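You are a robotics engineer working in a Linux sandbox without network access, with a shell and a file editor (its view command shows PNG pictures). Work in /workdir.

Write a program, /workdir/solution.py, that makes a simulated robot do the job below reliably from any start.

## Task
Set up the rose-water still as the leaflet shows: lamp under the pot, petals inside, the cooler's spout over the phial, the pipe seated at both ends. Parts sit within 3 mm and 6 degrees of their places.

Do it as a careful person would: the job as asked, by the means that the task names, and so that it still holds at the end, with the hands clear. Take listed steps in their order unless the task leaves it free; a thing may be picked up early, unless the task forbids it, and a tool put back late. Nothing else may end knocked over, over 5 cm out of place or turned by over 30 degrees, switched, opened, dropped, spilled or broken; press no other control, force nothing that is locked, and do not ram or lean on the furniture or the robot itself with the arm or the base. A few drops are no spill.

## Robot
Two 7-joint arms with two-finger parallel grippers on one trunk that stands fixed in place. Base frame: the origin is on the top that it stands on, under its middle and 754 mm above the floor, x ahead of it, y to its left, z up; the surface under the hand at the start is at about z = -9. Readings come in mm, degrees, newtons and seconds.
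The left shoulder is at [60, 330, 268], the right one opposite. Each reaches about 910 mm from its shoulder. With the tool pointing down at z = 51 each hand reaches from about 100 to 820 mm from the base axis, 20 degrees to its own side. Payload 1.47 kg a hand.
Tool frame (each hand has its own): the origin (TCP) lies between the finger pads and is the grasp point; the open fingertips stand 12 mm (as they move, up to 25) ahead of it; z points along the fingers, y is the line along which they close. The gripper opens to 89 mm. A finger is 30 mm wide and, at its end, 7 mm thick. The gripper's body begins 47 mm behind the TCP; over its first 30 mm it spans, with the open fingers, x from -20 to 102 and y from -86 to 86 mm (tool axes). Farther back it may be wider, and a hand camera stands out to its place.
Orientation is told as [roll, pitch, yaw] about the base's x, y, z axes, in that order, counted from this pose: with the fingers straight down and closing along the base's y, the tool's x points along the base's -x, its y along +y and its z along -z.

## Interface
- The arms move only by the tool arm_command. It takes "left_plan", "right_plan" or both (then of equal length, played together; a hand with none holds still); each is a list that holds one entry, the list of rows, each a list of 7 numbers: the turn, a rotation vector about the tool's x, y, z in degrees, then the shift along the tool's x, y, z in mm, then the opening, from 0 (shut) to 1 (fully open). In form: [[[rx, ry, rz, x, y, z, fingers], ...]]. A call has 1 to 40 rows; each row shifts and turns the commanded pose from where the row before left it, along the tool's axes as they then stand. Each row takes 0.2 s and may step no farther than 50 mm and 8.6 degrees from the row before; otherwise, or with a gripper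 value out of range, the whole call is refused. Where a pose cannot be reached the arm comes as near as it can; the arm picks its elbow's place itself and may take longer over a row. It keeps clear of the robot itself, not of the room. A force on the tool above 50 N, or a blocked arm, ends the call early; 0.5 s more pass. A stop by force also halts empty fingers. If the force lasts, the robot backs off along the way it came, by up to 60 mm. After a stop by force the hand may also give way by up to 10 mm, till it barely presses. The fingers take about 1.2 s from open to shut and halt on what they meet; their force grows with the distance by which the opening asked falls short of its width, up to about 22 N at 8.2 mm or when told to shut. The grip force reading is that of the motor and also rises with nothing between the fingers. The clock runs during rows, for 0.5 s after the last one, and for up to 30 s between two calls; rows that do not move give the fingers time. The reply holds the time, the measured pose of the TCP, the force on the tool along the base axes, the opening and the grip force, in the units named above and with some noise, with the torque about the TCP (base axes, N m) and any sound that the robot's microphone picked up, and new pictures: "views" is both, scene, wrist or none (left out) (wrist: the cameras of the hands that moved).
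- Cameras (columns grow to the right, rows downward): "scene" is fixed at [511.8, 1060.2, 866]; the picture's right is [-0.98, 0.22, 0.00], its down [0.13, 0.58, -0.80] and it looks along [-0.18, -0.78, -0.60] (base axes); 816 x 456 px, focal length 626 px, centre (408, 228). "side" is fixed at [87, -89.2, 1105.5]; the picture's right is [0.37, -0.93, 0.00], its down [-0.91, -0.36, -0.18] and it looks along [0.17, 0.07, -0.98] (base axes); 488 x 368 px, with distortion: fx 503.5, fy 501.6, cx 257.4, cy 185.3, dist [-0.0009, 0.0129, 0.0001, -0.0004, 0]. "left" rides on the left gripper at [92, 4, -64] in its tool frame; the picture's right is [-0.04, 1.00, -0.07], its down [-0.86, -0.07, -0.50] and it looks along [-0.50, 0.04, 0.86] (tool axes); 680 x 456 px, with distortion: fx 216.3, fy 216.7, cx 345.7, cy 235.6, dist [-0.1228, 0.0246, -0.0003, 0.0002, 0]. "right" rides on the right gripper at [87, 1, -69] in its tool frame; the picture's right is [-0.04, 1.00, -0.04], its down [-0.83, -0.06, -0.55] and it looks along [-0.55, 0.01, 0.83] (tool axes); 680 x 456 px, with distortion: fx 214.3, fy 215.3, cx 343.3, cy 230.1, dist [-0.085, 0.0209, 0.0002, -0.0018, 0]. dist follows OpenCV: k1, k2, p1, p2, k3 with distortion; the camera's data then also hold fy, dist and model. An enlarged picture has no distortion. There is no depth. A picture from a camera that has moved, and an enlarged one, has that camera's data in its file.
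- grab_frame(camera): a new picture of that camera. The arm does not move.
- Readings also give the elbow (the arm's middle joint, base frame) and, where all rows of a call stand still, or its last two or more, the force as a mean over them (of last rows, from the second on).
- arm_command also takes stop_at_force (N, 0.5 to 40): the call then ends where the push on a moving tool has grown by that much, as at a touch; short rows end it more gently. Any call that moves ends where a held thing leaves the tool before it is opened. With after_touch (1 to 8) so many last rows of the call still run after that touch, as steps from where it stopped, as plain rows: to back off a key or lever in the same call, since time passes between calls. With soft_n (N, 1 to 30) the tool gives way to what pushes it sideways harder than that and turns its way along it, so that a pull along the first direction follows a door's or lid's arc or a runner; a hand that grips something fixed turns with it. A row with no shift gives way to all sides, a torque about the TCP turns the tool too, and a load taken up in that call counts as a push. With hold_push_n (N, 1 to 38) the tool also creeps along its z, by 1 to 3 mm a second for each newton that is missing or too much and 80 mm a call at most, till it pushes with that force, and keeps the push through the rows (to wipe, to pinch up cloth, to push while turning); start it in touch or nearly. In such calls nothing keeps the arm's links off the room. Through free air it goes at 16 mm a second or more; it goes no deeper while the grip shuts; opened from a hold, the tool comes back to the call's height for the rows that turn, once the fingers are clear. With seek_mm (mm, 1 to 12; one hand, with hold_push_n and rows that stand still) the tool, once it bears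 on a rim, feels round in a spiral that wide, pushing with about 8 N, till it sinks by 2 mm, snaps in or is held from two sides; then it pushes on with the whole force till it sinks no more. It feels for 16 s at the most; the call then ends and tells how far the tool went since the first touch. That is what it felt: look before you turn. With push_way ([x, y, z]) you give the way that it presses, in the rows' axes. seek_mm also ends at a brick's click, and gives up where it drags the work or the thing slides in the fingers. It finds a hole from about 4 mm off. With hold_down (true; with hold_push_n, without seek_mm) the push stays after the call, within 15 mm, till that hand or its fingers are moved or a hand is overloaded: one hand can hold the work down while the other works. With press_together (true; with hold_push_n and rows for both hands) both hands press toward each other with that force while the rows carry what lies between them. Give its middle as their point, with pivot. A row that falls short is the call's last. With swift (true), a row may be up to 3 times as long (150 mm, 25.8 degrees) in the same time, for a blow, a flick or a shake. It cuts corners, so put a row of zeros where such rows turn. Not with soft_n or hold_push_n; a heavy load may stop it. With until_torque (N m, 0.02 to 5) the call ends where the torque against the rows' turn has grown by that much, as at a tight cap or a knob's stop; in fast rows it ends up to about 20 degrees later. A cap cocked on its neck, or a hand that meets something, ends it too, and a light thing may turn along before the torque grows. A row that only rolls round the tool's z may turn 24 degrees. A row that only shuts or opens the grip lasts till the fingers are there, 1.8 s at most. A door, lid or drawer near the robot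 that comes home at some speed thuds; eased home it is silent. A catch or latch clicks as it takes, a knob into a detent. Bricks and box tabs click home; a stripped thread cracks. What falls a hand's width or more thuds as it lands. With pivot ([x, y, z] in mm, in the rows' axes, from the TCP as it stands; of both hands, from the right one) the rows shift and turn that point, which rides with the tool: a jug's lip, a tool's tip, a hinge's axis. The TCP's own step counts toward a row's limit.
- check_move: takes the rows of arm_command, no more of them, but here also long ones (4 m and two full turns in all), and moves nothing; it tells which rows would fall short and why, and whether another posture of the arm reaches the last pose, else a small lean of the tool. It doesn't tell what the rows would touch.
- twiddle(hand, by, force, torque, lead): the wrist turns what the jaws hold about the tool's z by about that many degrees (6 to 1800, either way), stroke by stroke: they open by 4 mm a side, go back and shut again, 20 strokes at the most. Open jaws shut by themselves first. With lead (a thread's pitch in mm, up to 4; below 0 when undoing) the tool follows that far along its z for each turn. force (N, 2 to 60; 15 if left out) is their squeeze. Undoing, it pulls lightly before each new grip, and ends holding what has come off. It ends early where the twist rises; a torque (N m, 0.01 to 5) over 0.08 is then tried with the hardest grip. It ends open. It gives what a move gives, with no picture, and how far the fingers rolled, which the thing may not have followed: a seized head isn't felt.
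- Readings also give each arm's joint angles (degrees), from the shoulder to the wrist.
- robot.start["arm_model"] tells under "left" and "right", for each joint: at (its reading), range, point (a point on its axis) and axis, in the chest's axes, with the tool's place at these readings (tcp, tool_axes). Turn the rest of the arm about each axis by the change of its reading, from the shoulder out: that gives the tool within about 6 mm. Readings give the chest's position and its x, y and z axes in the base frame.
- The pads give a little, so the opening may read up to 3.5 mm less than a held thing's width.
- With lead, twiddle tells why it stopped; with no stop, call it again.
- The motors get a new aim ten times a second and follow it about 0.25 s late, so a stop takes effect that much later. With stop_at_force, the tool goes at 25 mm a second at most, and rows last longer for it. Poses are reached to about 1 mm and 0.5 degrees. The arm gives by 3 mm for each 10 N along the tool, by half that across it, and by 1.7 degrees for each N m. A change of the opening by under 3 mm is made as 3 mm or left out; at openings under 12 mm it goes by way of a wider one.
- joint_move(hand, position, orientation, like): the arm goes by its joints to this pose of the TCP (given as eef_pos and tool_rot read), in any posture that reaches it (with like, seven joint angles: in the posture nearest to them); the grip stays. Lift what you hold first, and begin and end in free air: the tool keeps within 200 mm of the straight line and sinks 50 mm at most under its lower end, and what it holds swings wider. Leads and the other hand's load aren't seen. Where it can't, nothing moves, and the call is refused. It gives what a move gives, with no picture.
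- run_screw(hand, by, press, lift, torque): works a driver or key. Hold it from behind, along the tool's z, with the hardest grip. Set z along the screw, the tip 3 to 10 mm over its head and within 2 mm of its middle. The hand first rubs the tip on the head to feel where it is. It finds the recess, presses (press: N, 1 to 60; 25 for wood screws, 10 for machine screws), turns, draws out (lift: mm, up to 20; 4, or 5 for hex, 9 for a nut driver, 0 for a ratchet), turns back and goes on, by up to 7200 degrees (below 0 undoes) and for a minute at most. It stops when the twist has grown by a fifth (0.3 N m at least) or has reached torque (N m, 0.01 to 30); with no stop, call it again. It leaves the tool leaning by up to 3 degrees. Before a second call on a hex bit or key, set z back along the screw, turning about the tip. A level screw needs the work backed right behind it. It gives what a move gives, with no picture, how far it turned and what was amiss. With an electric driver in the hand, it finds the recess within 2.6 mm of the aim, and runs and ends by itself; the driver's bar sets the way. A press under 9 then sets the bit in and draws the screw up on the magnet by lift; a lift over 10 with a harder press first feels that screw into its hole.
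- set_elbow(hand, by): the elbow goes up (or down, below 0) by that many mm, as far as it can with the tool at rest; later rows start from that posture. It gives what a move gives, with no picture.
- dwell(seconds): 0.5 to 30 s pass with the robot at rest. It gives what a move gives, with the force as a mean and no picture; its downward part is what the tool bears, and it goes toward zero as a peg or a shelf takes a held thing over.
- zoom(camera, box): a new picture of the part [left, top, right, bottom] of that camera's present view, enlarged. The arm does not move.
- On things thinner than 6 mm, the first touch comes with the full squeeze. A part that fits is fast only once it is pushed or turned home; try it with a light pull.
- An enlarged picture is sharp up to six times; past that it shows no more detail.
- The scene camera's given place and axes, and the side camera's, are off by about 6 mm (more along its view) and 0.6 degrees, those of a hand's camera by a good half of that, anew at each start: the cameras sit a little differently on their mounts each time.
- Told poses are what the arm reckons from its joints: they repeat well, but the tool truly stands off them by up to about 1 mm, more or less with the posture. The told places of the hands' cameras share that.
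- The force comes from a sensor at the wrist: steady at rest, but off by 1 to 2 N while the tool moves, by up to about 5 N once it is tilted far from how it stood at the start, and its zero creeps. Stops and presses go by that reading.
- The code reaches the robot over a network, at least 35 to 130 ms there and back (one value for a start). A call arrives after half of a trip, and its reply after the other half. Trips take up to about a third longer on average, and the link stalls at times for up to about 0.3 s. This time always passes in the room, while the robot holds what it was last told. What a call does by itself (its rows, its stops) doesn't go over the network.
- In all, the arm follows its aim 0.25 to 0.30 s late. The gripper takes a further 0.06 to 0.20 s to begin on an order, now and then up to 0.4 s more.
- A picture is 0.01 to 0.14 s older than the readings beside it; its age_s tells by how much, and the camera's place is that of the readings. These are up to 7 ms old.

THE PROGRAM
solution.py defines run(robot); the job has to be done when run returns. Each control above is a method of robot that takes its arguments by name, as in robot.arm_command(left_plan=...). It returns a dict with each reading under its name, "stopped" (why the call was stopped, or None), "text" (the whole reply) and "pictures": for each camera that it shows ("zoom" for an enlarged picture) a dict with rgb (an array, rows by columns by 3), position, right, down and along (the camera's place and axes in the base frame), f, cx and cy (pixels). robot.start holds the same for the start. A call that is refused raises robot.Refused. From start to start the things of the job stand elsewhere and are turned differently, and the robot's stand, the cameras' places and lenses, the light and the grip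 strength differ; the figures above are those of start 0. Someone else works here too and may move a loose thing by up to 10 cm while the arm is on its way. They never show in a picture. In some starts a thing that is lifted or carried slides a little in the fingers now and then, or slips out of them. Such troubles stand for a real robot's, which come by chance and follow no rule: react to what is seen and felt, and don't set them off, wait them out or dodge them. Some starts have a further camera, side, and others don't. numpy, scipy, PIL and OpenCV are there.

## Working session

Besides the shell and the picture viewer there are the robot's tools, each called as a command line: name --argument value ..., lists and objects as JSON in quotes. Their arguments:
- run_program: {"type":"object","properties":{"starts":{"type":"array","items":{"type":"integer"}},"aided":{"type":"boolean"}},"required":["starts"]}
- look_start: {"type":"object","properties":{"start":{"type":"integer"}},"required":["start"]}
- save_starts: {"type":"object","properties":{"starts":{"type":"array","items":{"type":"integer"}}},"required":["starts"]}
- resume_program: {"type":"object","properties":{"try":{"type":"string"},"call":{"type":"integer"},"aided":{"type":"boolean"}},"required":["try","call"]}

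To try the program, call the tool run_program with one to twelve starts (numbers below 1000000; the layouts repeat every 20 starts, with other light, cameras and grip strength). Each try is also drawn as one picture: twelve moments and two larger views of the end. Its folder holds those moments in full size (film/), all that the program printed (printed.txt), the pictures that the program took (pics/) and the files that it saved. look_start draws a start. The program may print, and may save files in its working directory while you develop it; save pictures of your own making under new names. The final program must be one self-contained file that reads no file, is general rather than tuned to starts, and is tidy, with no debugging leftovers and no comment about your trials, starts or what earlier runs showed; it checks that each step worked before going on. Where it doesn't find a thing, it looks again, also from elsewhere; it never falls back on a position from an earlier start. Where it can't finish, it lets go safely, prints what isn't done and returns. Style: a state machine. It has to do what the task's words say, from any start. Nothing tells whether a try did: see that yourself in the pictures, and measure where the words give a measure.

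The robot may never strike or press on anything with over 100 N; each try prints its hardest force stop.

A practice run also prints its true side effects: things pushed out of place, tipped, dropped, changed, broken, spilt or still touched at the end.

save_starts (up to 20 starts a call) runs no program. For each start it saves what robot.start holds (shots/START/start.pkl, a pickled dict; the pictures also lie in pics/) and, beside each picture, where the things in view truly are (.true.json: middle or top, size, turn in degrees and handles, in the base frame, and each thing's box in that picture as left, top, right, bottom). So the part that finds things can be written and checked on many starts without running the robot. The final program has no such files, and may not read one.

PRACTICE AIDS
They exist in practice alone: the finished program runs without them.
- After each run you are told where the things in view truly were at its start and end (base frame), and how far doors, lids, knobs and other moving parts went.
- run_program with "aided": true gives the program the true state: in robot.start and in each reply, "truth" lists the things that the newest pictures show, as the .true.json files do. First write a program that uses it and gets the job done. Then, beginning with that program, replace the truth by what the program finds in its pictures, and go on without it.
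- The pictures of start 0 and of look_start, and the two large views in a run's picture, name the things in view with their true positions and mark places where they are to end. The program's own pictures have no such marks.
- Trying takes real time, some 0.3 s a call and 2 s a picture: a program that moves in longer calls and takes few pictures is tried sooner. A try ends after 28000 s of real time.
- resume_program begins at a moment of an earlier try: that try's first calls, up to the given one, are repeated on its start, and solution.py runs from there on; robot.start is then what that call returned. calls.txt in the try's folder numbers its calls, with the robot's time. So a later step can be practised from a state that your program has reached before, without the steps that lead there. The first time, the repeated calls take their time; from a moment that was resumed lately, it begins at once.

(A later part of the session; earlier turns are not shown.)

```bash
cd /workdir && wc -l src/*.py dev.py && cat src/a_geom.py src/b_shape.py src/c_parts.py src/c_robot.py
```

```text
  119 src/a_geom.py
  146 src/b_shape.py
  143 src/c_parts.py
   40 src/c_robot.py
  142 src/d_view.py
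  177 src/e_find.py
  141 src/f_arm.py
  163 src/g_plan.py
  515 src/h_job.py
  106 dev.py
 1692 total
from contextlib import suppress
from copy import copy
from dataclasses import dataclass, replace
from enum import Enum, auto
from functools import cached_property, reduce
from itertools import cycle, islice, product
from typing import Callable

import cv2
import numpy as np
from scipy.spatial import Delaunay, cKDTree
from scipy.spatial.transform import Rotation

# ---------------------------------------------------------------- geometry

X, Y, Z = np.eye(3)
FINGERS_DOWN = np.diag([-1.0, 1.0, -1.0])


def unit(v):
    v = np.asarray(v, float)
    return v / np.maximum(np.linalg.norm(v, axis=-1, keepdims=True), 1e-12)


def norm(v):
    return np.linalg.norm(v, axis=-1)


def dot(a, b):
    return (a * b).sum(-1)


def wrap(degrees):
    return (degrees + 180) % 360 - 180


def heading(v):
    return np.degrees(np.arctan2(v[1], v[0]))


def angle_between(a, b):
    return np.degrees(np.arccos(np.clip(dot(unit(a), unit(b)), -1, 1)))


def turn(vector):
    """Rotation matrix of a rotation vector in degrees."""
    return Rotation.from_rotvec(np.array(vector, float), degrees=True).as_matrix()


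def turn_vector(matrix):
    return Rotation.from_matrix(matrix).as_rotvec(degrees=True)


def turn_onto(a, b):
    """The shortest rotation that takes direction a to direction b."""
    axis = np.cross(a, b)
    return turn((unit(axis) if norm(axis) > 1e-9 else X) * angle_between(a, b))


def plane_turn(degrees, i, j):
    a = np.radians(degrees)
    m = np.zeros(np.shape(a) + (3, 3))
    m[..., i, i] = m[..., j, j] = np.cos(a)
    m[..., j, i] = np.sin(a)
    m[..., i, j] = -m[..., j, i]
    m[..., 3 - i - j, 3 - i - j] = 1
    return m


def rz(degrees):
    return plane_turn(degrees, 0, 1)


def ry(degrees):
    return plane_turn(degrees, 2, 0)


def rx(degrees):
    return plane_turn(degrees, 1, 2)


def spokes(count):
    """Level unit vectors, evenly spread round the circle."""
    return rz((np.arange(int(count)) + 0.5) * 360 / int(count)) @ X


def grid(low, high, step):
    """Points at z = 0 that cover a rectangle."""
    xs, ys = (np.linspace(low[k], high[k], int((high[k] - low[k]) / step) + 1) for k in (0, 1))
    return (xs[:, None, None] * X + ys[:, None] * Y).reshape(-1, 3)


class Pose:
    """A rigid placement: pose(points) maps own coordinates to the parent's."""

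    def __init__(self, R=np.eye(3), t=(0, 0, 0)):
        self.R, self.t = np.array(R, float), np.array(t, float)

    def __call__(self, points):
        return np.asarray(points, float) @ self.R.T + self.t

    def __matmul__(self, other):
        return Pose(self.R @ other.R, self(other.t))

    @property
    def inv(self):
        return Pose(self.R.T, -self.t @ self.R)

    @property
    def tilt(self):
        return angle_between(self.R[:, 2], Z)

    def shifted(self, by):
        return Pose(self.R, self.t + by)

    def turned(self, R, about):
        return Pose(R @ self.R, about + R @ (self.t - about))


# ---------------------------------------------------------------- shapes

SKIN_SPACING = 6.0


def box_crossings(boxes, points, ray):
    """Box by box (low, high): how many ray lengths from each point its line enters and leaves."""
    ray = np.where(np.abs(ray) < 1e-9, 1e-9, ray)
    for low, high in boxes:
        a, b = ((low - points) / ray).T, ((high - points) / ray).T
        yield reduce(np.maximum, np.minimum(a, b)), reduce(np.minimum, np.maximum(a, b))


def behind_boxes(boxes, points, eye):
    hidden = np.zeros(len(points), bool)
    for enter, leave in box_crossings(boxes, points, eye - points):
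        hidden |= (enter < leave) & (leave > 0) & (enter < 1)
    return hidden


def headroom(boxes, pose, points, margin, up=Z):
    """How far the boxes, grown by the margin, stand above the points (below 0: how far too low)."""
    crossings = box_crossings(boxes + [[-margin], [margin]], pose.inv(points), up @ pose.R)
    return min(enter[enter < leave].min(initial=np.inf) for enter, leave in crossings)


def lowest(boxes, pose):
    return pose.t[2] + (boxes * pose.R[2]).min(1).sum(1).min()


class Shape:
    """A solid of turned pieces, tubes and boxes that knows which edges it shows to an eye."""

    def __init__(self, spacing):
        self.spacing = spacing
        self.cones = np.zeros((0, 11))    # origin, axis, r1, z1, r2, z2, weight
        self.edges = np.zeros((0, 14))    # point, tangent, two face normals, two weights
        self.skin = np.zeros((0, 3))
        self.boxes = []

    def scaled(self, scale):
        shape = Shape(self.spacing)
        shape.cones = self.cones * np.repeat([scale, 1, scale, 1], [3, 3, 4, 1])
        shape.edges = self.edges * np.repeat([scale, 1], [3, 11])
        shape.skin = self.skin * scale
        shape.boxes = [(low * scale, high * scale) for low, high in self.boxes]
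        return shape

    def add_edge(self, points, tangents, n1, n2, crease, weight):
        columns = [np.broadcast_to(c, (len(points), np.shape(c)[-1]))
                   for c in (points, tangents, n1, n2, [crease * weight, weight])]
        self.edges = np.vstack([self.edges, np.hstack(columns)])

    def lathe(self, profile, at=(0, 0, 0), axis=Z, weight=1.0):
        """The profile runs out, up and in as (radius, height, how well that crease shows)."""
        profile, at = np.array(profile, float), np.array(at, float)
        upright = turn_onto(Z, axis)
        steps = unit(np.diff(profile[:, :2], axis=0))
        normals = np.c_[steps[:, 1], -steps[:, 0]]
        self.cones = np.vstack([self.cones] + [np.r_[at, axis, a[:2], b[:2], weight]
                                               for a, b in zip(profile, profile[1:])])
        for (r, z, crease), n1, n2 in zip(profile[1:], normals, normals[1:]):
            out = spokes(max(12, 2 * np.pi * r / self.spacing)) @ upright.T
            self.add_edge(at + r * out + z * axis, np.cross(axis, out),
                          n1[0] * out + n1[1] * axis, n2[0] * out + n2[1] * axis, crease, weight)
        for a, b in zip(profile[:, :2], profile[1:, :2]):
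            for r, z in np.linspace(a, b, int(norm(b - a) / SKIN_SPACING) + 2):
                ring = r * spokes(max(6, 2 * np.pi * r / SKIN_SPACING)) + z * Z
                self.skin = np.vstack([self.skin, at + ring @ upright.T])
        self.skin = np.unique(self.skin.round(2), axis=0)
        return self

    def tube(self, path, radius, weight=1.0):
        path = np.array(path, float)
        for a, b in zip(path, path[1:]):
            self.lathe([(radius, 0, 0), (radius, norm(b - a), 0)], a, unit(b - a), weight)
        return self

    def line(self, a, b, n1, n2, crease=1.0, weight=1.0):
        a, b = np.array(a, float), np.array(b, float)
        count = int(norm(b - a) / self.spacing + 0.63)
        share = (np.arange(count)[:, None] + 0.5) / count
        self.add_edge(a + share * (b - a), unit(b - a), n1, n2, crease, weight)
        return self

    def slab(self, length, width, height):
        half = np.array([length, width, 0]) / 2
        self.boxes.append((-half, half + height * Z))
        self.skin = np.vstack([self.skin, -half, half, grid(-half, half, SKIN_SPACING) + height * Z])
        for out, along in ((X, Y), (-X, Y), (Y, X), (-Y, X)):
            a, b = (out - along) * half, (out + along) * half
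            self.line(a + height * Z, b + height * Z, out, Z, crease=0.2)
            self.line(a, b, out, -Z, crease=0, weight=0.5)
        return self

    def hides(self, points, eye):
        origin, axis = self.cones[:, :3], self.cones[:, 3:6]
        r1, z1, r2, z2 = self.cones[:, 6:10].T
        dr, dz = r2 - r1, np.where(np.abs(z2 - z1) < 0.01, 0.01, z2 - z1)
        ray = points - eye
        eye_z, ray_z = dot(eye - origin, axis), ray @ axis.T
        r0, growth = r1 + dr / dz * (eye_z - z1), dr / dz * ray_z
        a = dot(ray, ray)[:, None] - ray_z ** 2 - growth ** 2
        b = ray @ (eye - origin).T - eye_z * ray_z - r0 * growth
        c = dot(eye - origin, eye - origin) - eye_z ** 2 - r0 ** 2
        hidden = behind_boxes(self.boxes, points, eye)
        with np.errstate(invalid="ignore", divide="ignore"):
            root = np.sqrt(b * b - a * c)
            for t in ((-b - root) / a, (-b + root) / a):
                share = (eye_z + t * ray_z - z1) / dz
                hidden |= ((t > 0) & (t < 1) & (share >= 0) & (share <= 1)).any(1)
        return hidden

    def flanks(self, eye):
        """Where the sight lines graze the cones: points, tangents, normals and weights."""
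        origin, axis = self.cones[:, :3], self.cones[:, 3:6]
        r1, z1, r2, z2, weight = self.cones[:, 6:].T
        length = np.hypot(r2 - r1, z2 - z1)
        nr, nz = (z2 - z1) / length, (r1 - r2) / length
        eye_z = dot(eye - origin, axis)
        side = eye - origin - eye_z[:, None] * axis
        cos = (nr * r1 + nz * (z1 - eye_z)) / (nr * norm(side) + 1e-12)
        counts = np.where(np.abs(cos) < 1, np.maximum(1, length / self.spacing + 0.63), 0).astype(int)
        i = np.repeat(np.arange(len(counts)), counts)
        share = (np.arange(len(i)) - (np.cumsum(counts) - counts)[i] + 0.5) / counts[i]
        sin = np.r_[np.sqrt(1 - cos[i] ** 2), -np.sqrt(1 - cos[i] ** 2)][:, None]
        i, share = np.r_[i, i], np.r_[share, share][:, None]
        out = cos[i, None] * unit(side)[i] + sin * np.cross(axis, unit(side))[i]
        a = origin[i] + r1[i, None] * out + z1[i, None] * axis[i]
        b = origin[i] + r2[i, None] * out + z2[i, None] * axis[i]
        return a + share * (b - a), unit(b - a), nr[i, None] * out + nz[i, None] * axis[i], weight[i]

    def outline(self, eye, most):
        """Up to so many points on the visible edges, with their tangents and weights."""
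        point, tangent, n1, n2 = (self.edges[:, k:k + 3] for k in (0, 3, 6, 9))
        faces = (dot(eye - point, n1) > 0).astype(int) + (dot(eye - point, n2) > 0)
        weight = np.choose(faces, [0, self.edges[:, 13], self.edges[:, 12]])
        point, tangent, normal, weight = (np.concatenate(pair) for pair in zip(
            (point, tangent, unit(n1 + n2), weight), self.flanks(eye)))
        keep = np.flatnonzero(weight > 0)
        keep = keep[~self.hides(point[keep] + 0.15 * normal[keep], eye)]
        if len(keep) > most:
            keep = keep[np.linspace(0, len(keep) - 1, most).astype(int)]
        return point[keep], tangent[keep], weight[keep]




# ---------------------------------------------------------------- the still's parts at nominal size

TRIPOD, PEDESTAL, PHIAL_RING = -85 * X, 50 * X, 112 * X
PIPE_HIGH_TIP, PIPE_LOW_TIP = np.array([-67.5, 0, 14.2]), np.array([67.5, 0, 0.0])


def socket_profile(foot, top):
    return [(9.05, foot, 0.6), (9.05, top, 0.7), (7, top, 0.4), (5.55, top - 1.65, 1), (5.55, foot + 1, 0),
            (0, foot + 1, 0)]


def stand_shape():
    shape = Shape(2.5).slab(299.4, 135.4, 17.2)
    shape.lathe([(45, 66.4, 0), (47.9, 66.4, 0.3), (47.9, 72.2, 0.3), (42.9, 72.2, 0.1), (40, 69.2, 0.3),
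                 (40, 66.4, 0.3), (45, 66.4, 0)], TRIPOD)
    for out in rz([-30, 90, 210]) @ X:
        shape.tube([TRIPOD + 56.7 * out + 17.2 * Z, TRIPOD + 45.8 * out + 66.4 * Z], 2.8, weight=0.6)
    shape.lathe([(28, 0, 0), (27, 0, 0.5), (27, 6.8, 0.3), (25.3, 6.8, 0.3), (25.3, 0, 0.5), (0, 0, 0)],
                TRIPOD + 17.2 * Z, weight=0.7)
    shape.lathe([(22, 0, 0), (22, 6, 0.5), (10.8, 12.9, 0.3), (10.8, 65, 0), (32.8, 65, 0), (32.8, 71, 0.3),
                 (31, 71, 0)], PEDESTAL + 17.2 * Z, weight=0.4)
    shape.lathe([(32, 0, 0), (31, 0, 0.4), (31, 7.6, 1), (30, 7.6, 0), (28.6, 6, 1), (28.6, 0, 0.4), (0, 0, 0)],
                PEDESTAL + 88.2 * Z)
    return shape.lathe([(24, 0, 0), (23.2, 0, 0.2), (23.2, 8, 1), (22.2, 8, 0), (21, 6.4, 1), (21, 0, 0.3), (0, 0, 0)],
                       PHIAL_RING + 17.2 * Z)


def lamp_shape():
    return Shape(1.2).lathe([(0, 0, 0), (23.9, 0, 1), (24, 13.45, 0.6), (19, 17.5, 0), (9, 19.5, 0.3),
                             (9, 34.6, 0.8), (3, 34.6, 0.6), (3, 38.6, 0.3), (0, 38.6, 0)])


def phial_shape():
    return Shape(1.2).lathe([(0, 0, 0), (19.8, 0, 0.5), (20, 1.5, 0), (20, 41.4, 0.5), (9.85, 52.3, 0.3),
                             (9.85, 62.1, 0), (11.05, 64.6, 0.6), (7.85, 64.6, 0.8), (7.85, 47, 0), (0, 47, 0)])


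def pot_shape():
    return Shape(2.0).lathe([(0, 0, 0), (27, 0, 0.5), (50.15, 16.65, 0), (56.1, 36.9, 0), (50.3, 54.3, 0),
                             (29.25, 71.3, 0.4), (29.25, 101.4, 0), (29.85, 103.6, 0.6), (27.4, 103.6, 1),
                             (26.5, 73, 0), (0, 73, 0)])


def basket_shape():
    return Shape(1.2).lathe([(0, 0, 0), (18.5, 0, 0.5), (20.05, 1.5, 0), (20.05, 21.7, 0.3), (25.1, 21.7, 0.5),
                             (25.1, 24.7, 0.5), (3, 24.7, 0), (3, 49.8, 0), (6.5, 52.9, 0), (6.5, 63.9, 0),
                             (5, 66, 0.4), (0, 66, 0)])


def dome_shape():
    return Shape(1.3).lathe([(0, 0, 0), (24, 0, 0.5), (25.6, 1.6, 0), (25.6, 11.8, 0.3), (29.7, 11.8, 0.5),
                             (29.7, 14.9, 0.6), (26.3, 14.9, 0.2), (29.35, 28.4, 0), (25.1, 39.8, 0),
                             (12.2, 50.7, 0.3)] + socket_profile(54.1, 68.2))


def spout_shape():
    return Shape(1.6).tube([(28, 0, 18.1), (56.4, 0, 16.8), (61, 0, 13.6), (62.2, 0, 9.9), (62.2, 0, 1)], 2.8, 1.5)


def cooler_shape():
    shape = spout_shape().lathe([(0, 0, 0), (28, 0, 0.5), (28, 90.9, 0), (29, 94.4, 0.5), (24.8, 94.4, 1),
                                 (24.8, 63, 0), (0, 63, 0)])
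    return shape.lathe([(0, 103.4, 0)] + socket_profile(103.4, 117.6))


def pipe_shape():
    shape = Shape(1.5).tube([(-67.5, 0, 35.8), (-67.5, 0, 51.4), (-66.2, 0, 58.4), (-61.1, 0, 63.2),
                             (-55.2, 0, 64.8), (55.3, 0, 53.2), (61.2, 0, 50.6), (66.3, 0, 44.1),
                             (67.5, 0, 37.3), (67.5, 0, 21.4)], 4.3)
    for tip in (PIPE_HIGH_TIP, PIPE_LOW_TIP):
        shape.lathe([(0, 0, 0), (4.8, 0, 0.5), (4.8, 15, 0)], tip, weight=0.3)
        shape.lathe([(4.8, 15, 0), (4.8, 21.5, 1), (0, 21.5, 0)], tip)
    return shape


def ramp(value, zero, one):
    return np.clip((value - zero) / (one - zero), 0, 1)


def dark_wood(red, yellow, light):
    return ramp(light, 165, 105) * (0.4 + 0.6 * ramp(red, 0.05, 0.25))


def brass(red, yellow, _):
    return ramp(yellow - 0.7 * red, 0.0, 0.45)


def copper(red, yellow, _):
    return ramp(red, 0.2, 0.6) * ramp(yellow, -0.15, 0.05)


def blue_glass(red, yellow, _):
    return ramp(red + yellow, -0.05, -0.4)


def petals_and_steel(red, yellow, _):
    return np.maximum(ramp(red - 2 * yellow, 0, 0.4), 0.45 * ramp(np.abs(yellow - 0.05), 0.45, 0.25))


@dataclass
class Kind:
    """What a part looks like, how it is held and where it belongs."""
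    name: str
    shape: Shape
    tint: Callable            # how well a colour fits, from its redness, yellowness and lightness
    seat: tuple = (0, 0, 0)   # its foot in the stand's axes
    entry: float = 0.0        # how deep it sinks into its seat
    grips: tuple = ()         # height of the grip, how far the pads may reach below it, width
    lying: tuple = ()         # rotations in which it can rest besides upright
    rests_on: tuple = ("stand",)
    covered_by: str = ""
    round: bool = True
    flat: bool = False
    spout: Shape = None

    def scaled(self, scale):
        return replace(self, shape=self.shape.scaled(scale), seat=np.multiply(self.seat, scale),
                       entry=self.entry * scale, grips=np.multiply(self.grips, scale),
                       spout=self.spout and self.spout.scaled(scale))


def still_kinds():
    """The stand, then the parts in the leaflet's order."""
    return [
        Kind("stand", stand_shape(), dark_wood, rests_on=(), round=False),
        Kind("lamp", lamp_shape(), brass, seat=TRIPOD + 18.8 * Z, entry=6, grips=[(27.5, 6.5, 18)],
             lying=ry([125, 90]), covered_by="pot"),
        Kind("phial", phial_shape(), blue_glass, seat=PHIAL_RING + 19 * Z, entry=7,
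             grips=[(30, 13, 40), (58.5, 5, 21)], lying=ry([90]), covered_by="cooler"),
        Kind("pot", pot_shape(), copper, seat=TRIPOD + 60.5 * Z, entry=12, grips=[(90, 14, 59)],
             lying=ry([36, 73, 112]), covered_by="dome"),
        Kind("basket", basket_shape(), petals_and_steel, seat=TRIPOD + 118.8 * Z, entry=45.4, grips=[(59, 8, 13)],
             lying=ry([76, 115]), rests_on=("pot",), covered_by="dome"),
        Kind("dome", dome_shape(), copper, seat=TRIPOD + 152.5 * Z, entry=11.8, grips=[(61.5, 6.5, 18)],
             lying=ry([90, 119]), rests_on=("pot",), covered_by="pipe"),
        Kind("cooler", cooler_shape(), copper, seat=PEDESTAL + 89 * Z, entry=7.6,
             grips=[(80, 16, 57), (110.5, 7, 18)], lying=ry(90) @ rz([70, 180, -70]), covered_by="pipe",
             round=False, spout=spout_shape()),
        Kind("pipe", pipe_shape(), copper, seat=(TRIPOD + PEDESTAL) / 2 + 194.4 * Z, entry=12, grips=[(59, 13, 8.6)],
             lying=rx([90, -90]), rests_on=("dome", "cooler"), round=False, flat=True),
    ]


# ---------------------------------------------------------------- the robot's build

FULL_OPENING = 89.0
PAD_HALF_WIDTH, PAD_THICKNESS = 15.0, 7.0
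UPPER_ARM, FOREARM, WRIST = np.array([[52.5, 0, 293], [-77.5, 0, 342.5], [-76, 0, 97]])
FLANGE_TO_TCP = 150.0
HAND_BOXES = np.array([((-40, -52, -250), (40, 52, -70)), ((-56, -19, -122), (-30, 19, -79)),
                       ((70, -32, -100), (117, 32, -52)), ((30, -25, -150), (105, 25, -85))], float)


def tip_reach(width):
    """How far the fingertips stand ahead of the TCP at this opening (parallelogram linkage)."""
    return np.sqrt(55.0 ** 2 - (width / 2 - 9) ** 2) - 30.0


def gripper_boxes(width):
    """Boxes (low, high) in the tool frame round the pads, their links and the palm."""
    y, tip = width / 2, tip_reach(width)
    finger = np.array([((-15, y, tip - 39), (15, y + 7.2, tip)),
                       ((-11, y + 7, tip - 42), (11, y + 14, tip - 9)),
                       ((-15, y + 2, tip - 54), (15, y + 20, tip - 37)),
                       ((-15, 13, -60), (15, y + 19, tip - 46)),
                       ((-9, y + 15, tip - 90), (9, y + 33, tip - 45)),
                       ((-9, y + 30, tip - 90), (9, min(y + 54, 86), tip - 54))])
    mirrored = finger * (1, 0, 1) - finger[:, ::-1] * Y
    return np.concatenate([finger, mirrored, [((-26, -53, -200), (26, 53, -46))]])


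def pads_shape(width):
    """The edges of the two pads that the hand's camera sees against the room."""
    shape, tip = Shape(0.8), tip_reach(width)
    for side in (1, -1):
        inner, outer = side * width / 2, side * (width / 2 + PAD_THICKNESS)
        for a, b in (((-15, inner, tip - 5), (-15, inner, tip - 30)), ((-11, inner, tip), (11, inner, tip)),
                     ((13.8, inner, tip - 1.2), (13.8, outer, tip - 1.2)),
                     ((15, outer, tip - 4), (15, outer, tip - 12))):
            shape.line(a, b, X, X)
    return shape
```

```bash
cd /workdir && cat src/d_view.py src/e_find.py
```

```text
# ---------------------------------------------------------------- pictures and edge fitting

def camera_pose(picture):
    return Pose(np.stack([picture["right"], picture["down"], picture["along"]], 1), picture["position"])


class View:
    """A picture with its lens, the camera's pose and the hand that carried the camera."""

    def __init__(self, picture, camera, tool, width):
        self.rgb = np.ascontiguousarray(picture["rgb"], np.uint8)
        self.camera, self.tool, self.width, self.most_drift = camera, tool, width, 0.8
        self.focal = np.array([picture["f"], picture.get("fy", picture["f"])], float)
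        self.centre = np.array([picture["cx"], picture["cy"]], float) - 0.5
        self.dist = picture.get("dist")
        self.size = np.array(self.rgb.shape[1::-1])
        tones = np.sqrt(cv2.GaussianBlur(self.rgb.astype(np.float32), (0, 0), 0.9) + 6)
        self.slopes = [cv2.Sobel(tones, cv2.CV_32F, *order, scale=1 / 8) for order in ((1, 0), (0, 1))]
        self.grain = float(np.quantile(norm(self.slopes[0][::3, ::3]), 0.4))

    def relative_to(self, frame):
        """The same view with another frame for its world, in which its place is exact."""
        view = copy(self)
        view.camera, view.tool, view.most_drift = frame.inv @ self.camera, frame.inv @ self.tool, 0.0
        return view

    def pixels(self, local):
        """Pixel positions of points given in the camera's own axes."""
        p = local[..., :2] / np.maximum(local[..., 2:], 1.0)
        if self.dist is not None:
            k1, k2, p1, p2, k3 = self.dist
            r2 = dot(p, p)[..., None]
            p = p * (1 + r2 * (k1 + r2 * (k2 + r2 * k3)) + 2 * dot(p, (p2, p1))[..., None]) + r2 * (p2, p1)
        return p * self.focal + self.centre

    def project(self, points):
        return self.pixels(self.camera.inv(points))

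    def frames(self, points):
        p = self.project(points)
        return ((p > 2) & (p < self.size - 3)).all(-1) & (self.camera.inv(points)[..., 2] > 20)

    def shows(self, points):
        """Which points lie in the picture and are not behind the hand's own gripper."""
        back = self.tool.inv
        blinds = gripper_boxes(self.width) + [[-0.7], [0.7]]
        return self.frames(points) & ~behind_boxes(blinds, back(points), back(self.camera.t))

    def edge_strength(self, across, along):
        """0 to 1: how clearly colour slopes across and along a direction make an edge."""
        excess = np.maximum(across - 1.5 * along - 1.2 * self.grain, 0)
        return excess / (excess + 0.05 + self.grain)

    @cached_property
    def colours(self):
        """Redness, yellowness and lightness of each pixel."""
        smooth = cv2.GaussianBlur(self.rgb.astype(np.float32), (0, 0), 1.2)
        red, green, blue = cv2.split(np.log(smooth + 12))
        return red - green, green - blue, smooth.max(-1)

    @cached_property
    def edge_maps(self):
        """Edge strength for each of eight directions of the edge's normal."""
        gx, gy = self.slopes
        across = [norm(gx * np.float32(x) + gy * np.float32(y)) for x, y, _ in rz(np.arange(8) * 22.5) @ X]
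        return [self.edge_strength(across[k], across[k - 4]) for k in range(8)]

    def lookup(self, points):
        """Row and column of the pixel that shows each point."""
        p = np.clip(self.project(points).round(), 0, self.size - 1).astype(int)
        return p[..., 1], p[..., 0]

    def edges_near(self, pixels, normals, reach, most=10):
        """The clearest edges that cross each normal: their offsets in pixels and strengths."""
        offsets = np.arange(-reach, reach + 1)
        grid = (pixels[:, None] + offsets[:, None] * normals[:, None]).astype(np.float32)
        gx, gy = (cv2.remap(s, grid, None, cv2.INTER_LINEAR) for s in self.slopes)
        nx, ny = normals.T.astype(np.float32)[..., None, None]
        across, along = norm(gx * nx + gy * ny), norm(gy * nx - gx * ny)
        before, here, after = across[:, :-2], across[:, 1:-1], across[:, 2:]
        strength = self.edge_strength(here, along[:, 1:-1]) * ((here > before) & (here >= after))
        peak = offsets[1:-1] + np.clip((after - before) / np.maximum(4 * here - 2 * before - 2 * after, 1e-6), -1, 1)
        best = np.argsort(-strength, axis=1)[:, :most]
        return np.take_along_axis(peak, best, 1), np.take_along_axis(strength, best, 1)


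class Sighting:
    """A shape in a view. place(x) gives its pose in the camera's axes and its scale for unknowns x."""

    def __init__(self, view, shape, place, shown, most=360):
        self.view, self.shape, self.place, self.shown, self.most = view, shape, place, shown, most

    def measure(self, x, spread, reach):
        """How each outline point moves with x, and which edges lie near it, all in mm."""
        pose, scale = self.place(x * spread)
        points, tangents, weights = self.shape.outline(pose.inv.t / scale, self.most)
        keep = self.shown(self.view.camera(pose(points * scale)))
        points, tangents, weights = points[keep], tangents[keep], weights[keep]
        if len(points) < 4:
            return None
        local = pose(points * scale)
        pixels = self.view.pixels(local)
        normals = unit(self.view.pixels(pose((points + 0.2 * tangents) * scale)) - pixels)[:, ::-1] * (1, -1)
        mm = np.median(local[:, 2]) / self.view.focal[0]
        slopes = []
        for step in np.eye(len(x)) * 0.02:
            moved, moved_scale = self.place((x + step) * spread)
            slopes.append(dot(self.view.pixels(moved(points * moved_scale)) - pixels, normals) * mm / 0.02)
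        offsets, strengths = self.view.edges_near(pixels, normals, int(np.clip(reach / mm, 6, 110)))
        return np.array(slopes).T, offsets * mm, strengths, weights, np.full(len(points), mm)


def fit(sightings, spread, reach, starts=48):
    """Unknowns x (each about 0 +- spread) that lay the outlines on edges, and the share that match."""
    spread = np.array(spread, float)
    x, quality = np.zeros(len(spread)), 0.0
    random = np.random.default_rng(0)
    for reach, count in ((reach, starts), (min(reach, 3.0), starts // 3), (1.5, 1)):
        found = [m for m in (s.measure(x, spread, reach) for s in sightings) if m]
        if not found:
            return x * spread, 0.0
        slopes, offsets, strengths, weights, mm = (np.concatenate(c).astype(np.float32) for c in zip(*found))
        scatter = np.linalg.inv(np.eye(len(x)) + slopes.T @ slopes / len(slopes) * len(x) / (0.5 * reach) ** 2)
        steps = random.standard_normal((max(count, 1), len(x))) @ np.linalg.cholesky(scatter).T
        steps[0] = 0
        for blur in np.geomspace(max(reach / 5, 0.35), 0.2, 9):
            width = np.maximum(blur, 0.9 * mm).astype(np.float32)
            gaps = offsets - (steps.astype(np.float32) @ slopes.T)[..., None]
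            match = strengths * np.exp(np.maximum(-0.5 * (gaps / width[:, None]) ** 2, -30))
            target = offsets[np.arange(len(offsets)), match.argmax(-1)]
            match = match.max(-1)
            merit = 0.15 * match @ weights - 0.5 * dot(x + steps, x + steps)
            pull = 0.15 * match * weights / width ** 2
            normal = (pull[:, None] * slopes.T) @ slopes + np.eye(len(x))
            steps = np.linalg.solve(normal, ((pull * target) @ slopes - x)[..., None])[..., 0]
        best = merit.argmax()
        x = x + steps[best]
        close = (np.abs(gaps[best]) < np.maximum(0.5, 1.1 * mm)[:, None]) & (strengths > 0.2)
        quality = float(close.any(-1) @ weights / max(weights.sum(), 25.0))
    return x * spread, quality




# ---------------------------------------------------------------- finding things

WORK_DEPTH = 460.0        # the parts lie within this distance ahead
WORK_AREA = np.array([[50.0, -700.0], [WORK_DEPTH + 120, 700.0]])


class Thing:
    """A part at a pose."""

    def __init__(self, kind, pose):
        self.kind, self.pose = kind, pose
        self.points = pose(kind.shape.skin)
        self.middle = (self.points.min(0) + self.points.max(0)) / 2
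        self.radius = norm(self.points - self.middle).max()

    def hides(self, points, eye):
        hidden = norm(np.cross(self.middle - eye, unit(points - eye))) < self.radius
        back = self.pose.inv
        hidden[hidden] = self.kind.shape.hides(back(points[hidden]), back(eye))
        return hidden

    def overlaps(self, other):
        return np.mean(cKDTree(other.points).query(self.points, distance_upper_bound=5)[0] < 5) > 0.2

    def tint(self, view):
        core = self.pose(core_points(self.kind))
        core = core[view.shows(core)]
        return float(self.kind.tint(*(c[view.lookup(core)] for c in view.colours)).mean()) if len(core) else 0.0


def core_points(kind):
    """A few points that lie well within the part's silhouette from any side."""
    skin = kind.shape.skin
    picks = skin[np.random.default_rng(0).choice(len(skin), 24, replace=False)]
    return np.array([skin[norm(skin - p) < 25].mean(0) for p in picks])


def unhidden(view, others):
    def shown(points):
        keep = view.shows(points)
        for other in others:
            keep[keep] = ~other.hides(points[keep], view.camera.t)
        return keep

    return shown


def nudged(thing, x):
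    return thing.pose.turned(turn(x[3:6]), thing.middle).shifted(x[:3])


def match(thing, views, others, spread, reach, load=None):
    """The shift, turn and growth that fit a thing to the views, as the last view has it, and the quality.

    Each earlier view may be off by as much as the arm's reckoning drifts on the way from there.
    """
    def sighting(k, view):
        def place(x):
            drift = x[7 + 3 * k:10 + 3 * k] if view is not views[-1] else 0
            return view.camera.shifted(drift).inv @ nudged(thing, x), 1 + x[6]

        blinds = list(others) + ([Thing(load.kind, view.tool @ load.pose)] if load else [])
        return Sighting(view, thing.kind.shape, place, unhidden(view, blinds))

    ways = [views[-1].tool.inv @ view.tool for view in views[:-1]]
    drifts = [min(views[0].most_drift, 0.002 * norm(way.t) + 0.008 * norm(turn_vector(way.R))) for way in ways]
    spread = np.r_[spread, np.zeros(7 - len(spread)), np.repeat(drifts, 3)]
    return fit([sighting(k, view) for k, view in enumerate(views)], spread, reach)


def refine(thing, views, others, spread, reach, load=None):
    x, quality = match(thing, views, others, spread, reach, load)
    return Thing(thing.kind, nudged(thing, x)), quality


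def with_spout(thing, views, others):
    """A part turned about its axis to where the views show its spout, and how well the spout shows."""
    spout, best = thing.kind.spout, (0.0, thing.pose)
    for spin in range(0, 360, 12):
        def pose(x):
            return thing.pose @ Pose(rz(spin + x[0]), x[1:])

        body = Thing(thing.kind, thing.pose @ Pose(rz(spin + 180)))
        sightings = [Sighting(view, spout, lambda x, view=view: (view.camera.inv @ pose(x), 1),
                              unhidden(view, others + [body])) for view in views]
        x, quality = fit(sightings, (5, 0.7, 0.7, 1.5), 8, starts=12)
        seen = Thing(replace(thing.kind, shape=spout), pose(x))
        shown = max(s.shown(seen.points).mean() * np.sqrt(seen.tint(s.view)) for s in sightings)
        best = max(best, (quality * min(1, shown / 0.6), thing.pose @ Pose(rz(spin + x[0]))), key=lambda pair: pair[0])
    return Thing(thing.kind, best[1]), best[0]


def table_top(views, height):
    """Points on the bare table, known by the colour that is commonest in its middle."""
    spots = grid(*WORK_AREA, 15) + height * Z
    patches = spots[:, None] + 12 * spokes(8)
    bare = np.zeros(len(spots), bool)
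    for view in views:
        hues = np.stack([c[view.lookup(patches)] for c in view.colours[:2]], -1)
        seen = view.frames(patches).all(1) & view.shows(spots)
        central = hues[seen & (np.abs(spots[:, 1]) < 500)].mean(1)
        commonest = central[cKDTree(central).query_ball_point(central, 0.08, return_length=True).argmax()]
        bare |= seen & (norm(hues - commonest) < 0.1).all(1)
    return spots[bare]


def guesses(kind, stances, view, ground):
    """Poses on the ground, in any of the stances and turned any way, that suit colours and edges; best first."""
    skin, core = kind.shape.skin, core_points(kind)
    middle = (skin.min(0) + skin.max(0)) / 2
    radius = norm(skin - middle).max()
    slack = np.clip(radius / 22, 2, 6)
    spots = ground(1.4 * slack)
    spots = spots[view.frames(spots + 30 * Z)]
    reach = 2 * round(slack * view.focal[0] / view.camera.t[2]) + 1
    edges = np.array([cv2.dilate(m, np.ones((reach, reach))) for m in view.edge_maps])
    tint = kind.tint(*view.colours)
    found = []
    for stance in stances:
        lever = radius * (norm(stance[:2, 2]) if kind.round else 1)
        for R in rz(np.linspace(0, 360, int(2.5 * lever / slack) + 1, endpoint=False)) @ stance:
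            feet = spots - R @ middle * (1, 1, 0) - (skin @ R[2]).min() * Z
            feet = feet[tint[view.lookup(feet[:, None] + core[:3] @ R.T)].mean(1) > 0.25]
            tiles = (feet[:, :2] // 140) @ (1, 100)
            for tile in np.unique(tiles):
                near = feet[tiles == tile]
                pose = Pose(R, near.mean(0))
                points, tangents, weights = kind.shape.outline(pose.inv(view.camera.t), 72)
                way = view.project(pose(points + tangents)) - view.project(pose(points))
                direction = np.round(heading(way.T) / 22.5 + 4).astype(int) % 8
                for some, keep in ((np.s_[::4], 100), (np.s_[:], 1)):
                    rows, columns = view.lookup(near[:, None] + points[some] @ R.T)
                    colour = tint[view.lookup(near[:, None] + core[some] @ R.T)].mean(1)
                    score = edges[direction[some], rows, columns] @ weights[some] / weights.sum() * np.sqrt(colour)
                    near = near[np.argsort(-score)[:keep]]
                found.append((score.max(), Pose(R, near[0])))
    chosen = []
    for _, pose in sorted(found, key=lambda pair: -pair[0]):
        if all(norm(pose(core) - other(core)).mean() > 0.35 * radius for other in chosen):
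            chosen.append(pose)
            yield Thing(kind, pose)


def in_plain_view(thing, views, others):
    """The largest share of a thing that any of the views has a clear line to."""
    return max(unhidden(view, others)(thing.points[::5]).mean() for view in views)


def search(kind, stances, views, others, ground, ruled_out):
    """The likeliest place of a part in the views, away from the places ruled out, and its score."""
    def possible(thing):
        return (in_plain_view(thing, [view], others) > 0.6 and not any(map(thing.overlaps, others))
                and all(norm(thing.middle - place) > 20 for place in ruled_out))

    best, best_score, tried = None, 0.0, []
    for view in views:
        for guess in islice(filter(possible, islice(guesses(kind, stances, view, ground), 80)), 4):
            if all(norm(guess.points - thing.points).mean() > 6 for thing in tried):
                seeing = [v for v in views if v.shows(guess.points[::5]).mean() > 0.4]
                thing, quality = refine(guess, seeing, others, (4, 4, 4, 5, 5, 5), 10)
                tried += [guess, thing]
                score = quality * np.sqrt(min(1, thing.tint(view) / 0.7))
                if score > best_score and possible(thing):
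                    best, best_score = thing, score
    return best, best_score


def fit_mount(mount, views):
    """The hand camera's true mount, from where it sees its own finger pads, and the quality."""
    def moved(x):
        return Pose(turn(x[3:]) @ mount.R, mount.t + x[:3])

    sightings = [Sighting(view, pads_shape(view.width), lambda x: (moved(x).inv, 1), view.frames) for view in views]
    x, quality = fit(sightings, (3, 3, 5, 0.3, 0.3, 0.3), 18, starts=96)
    return moved(x), quality
```

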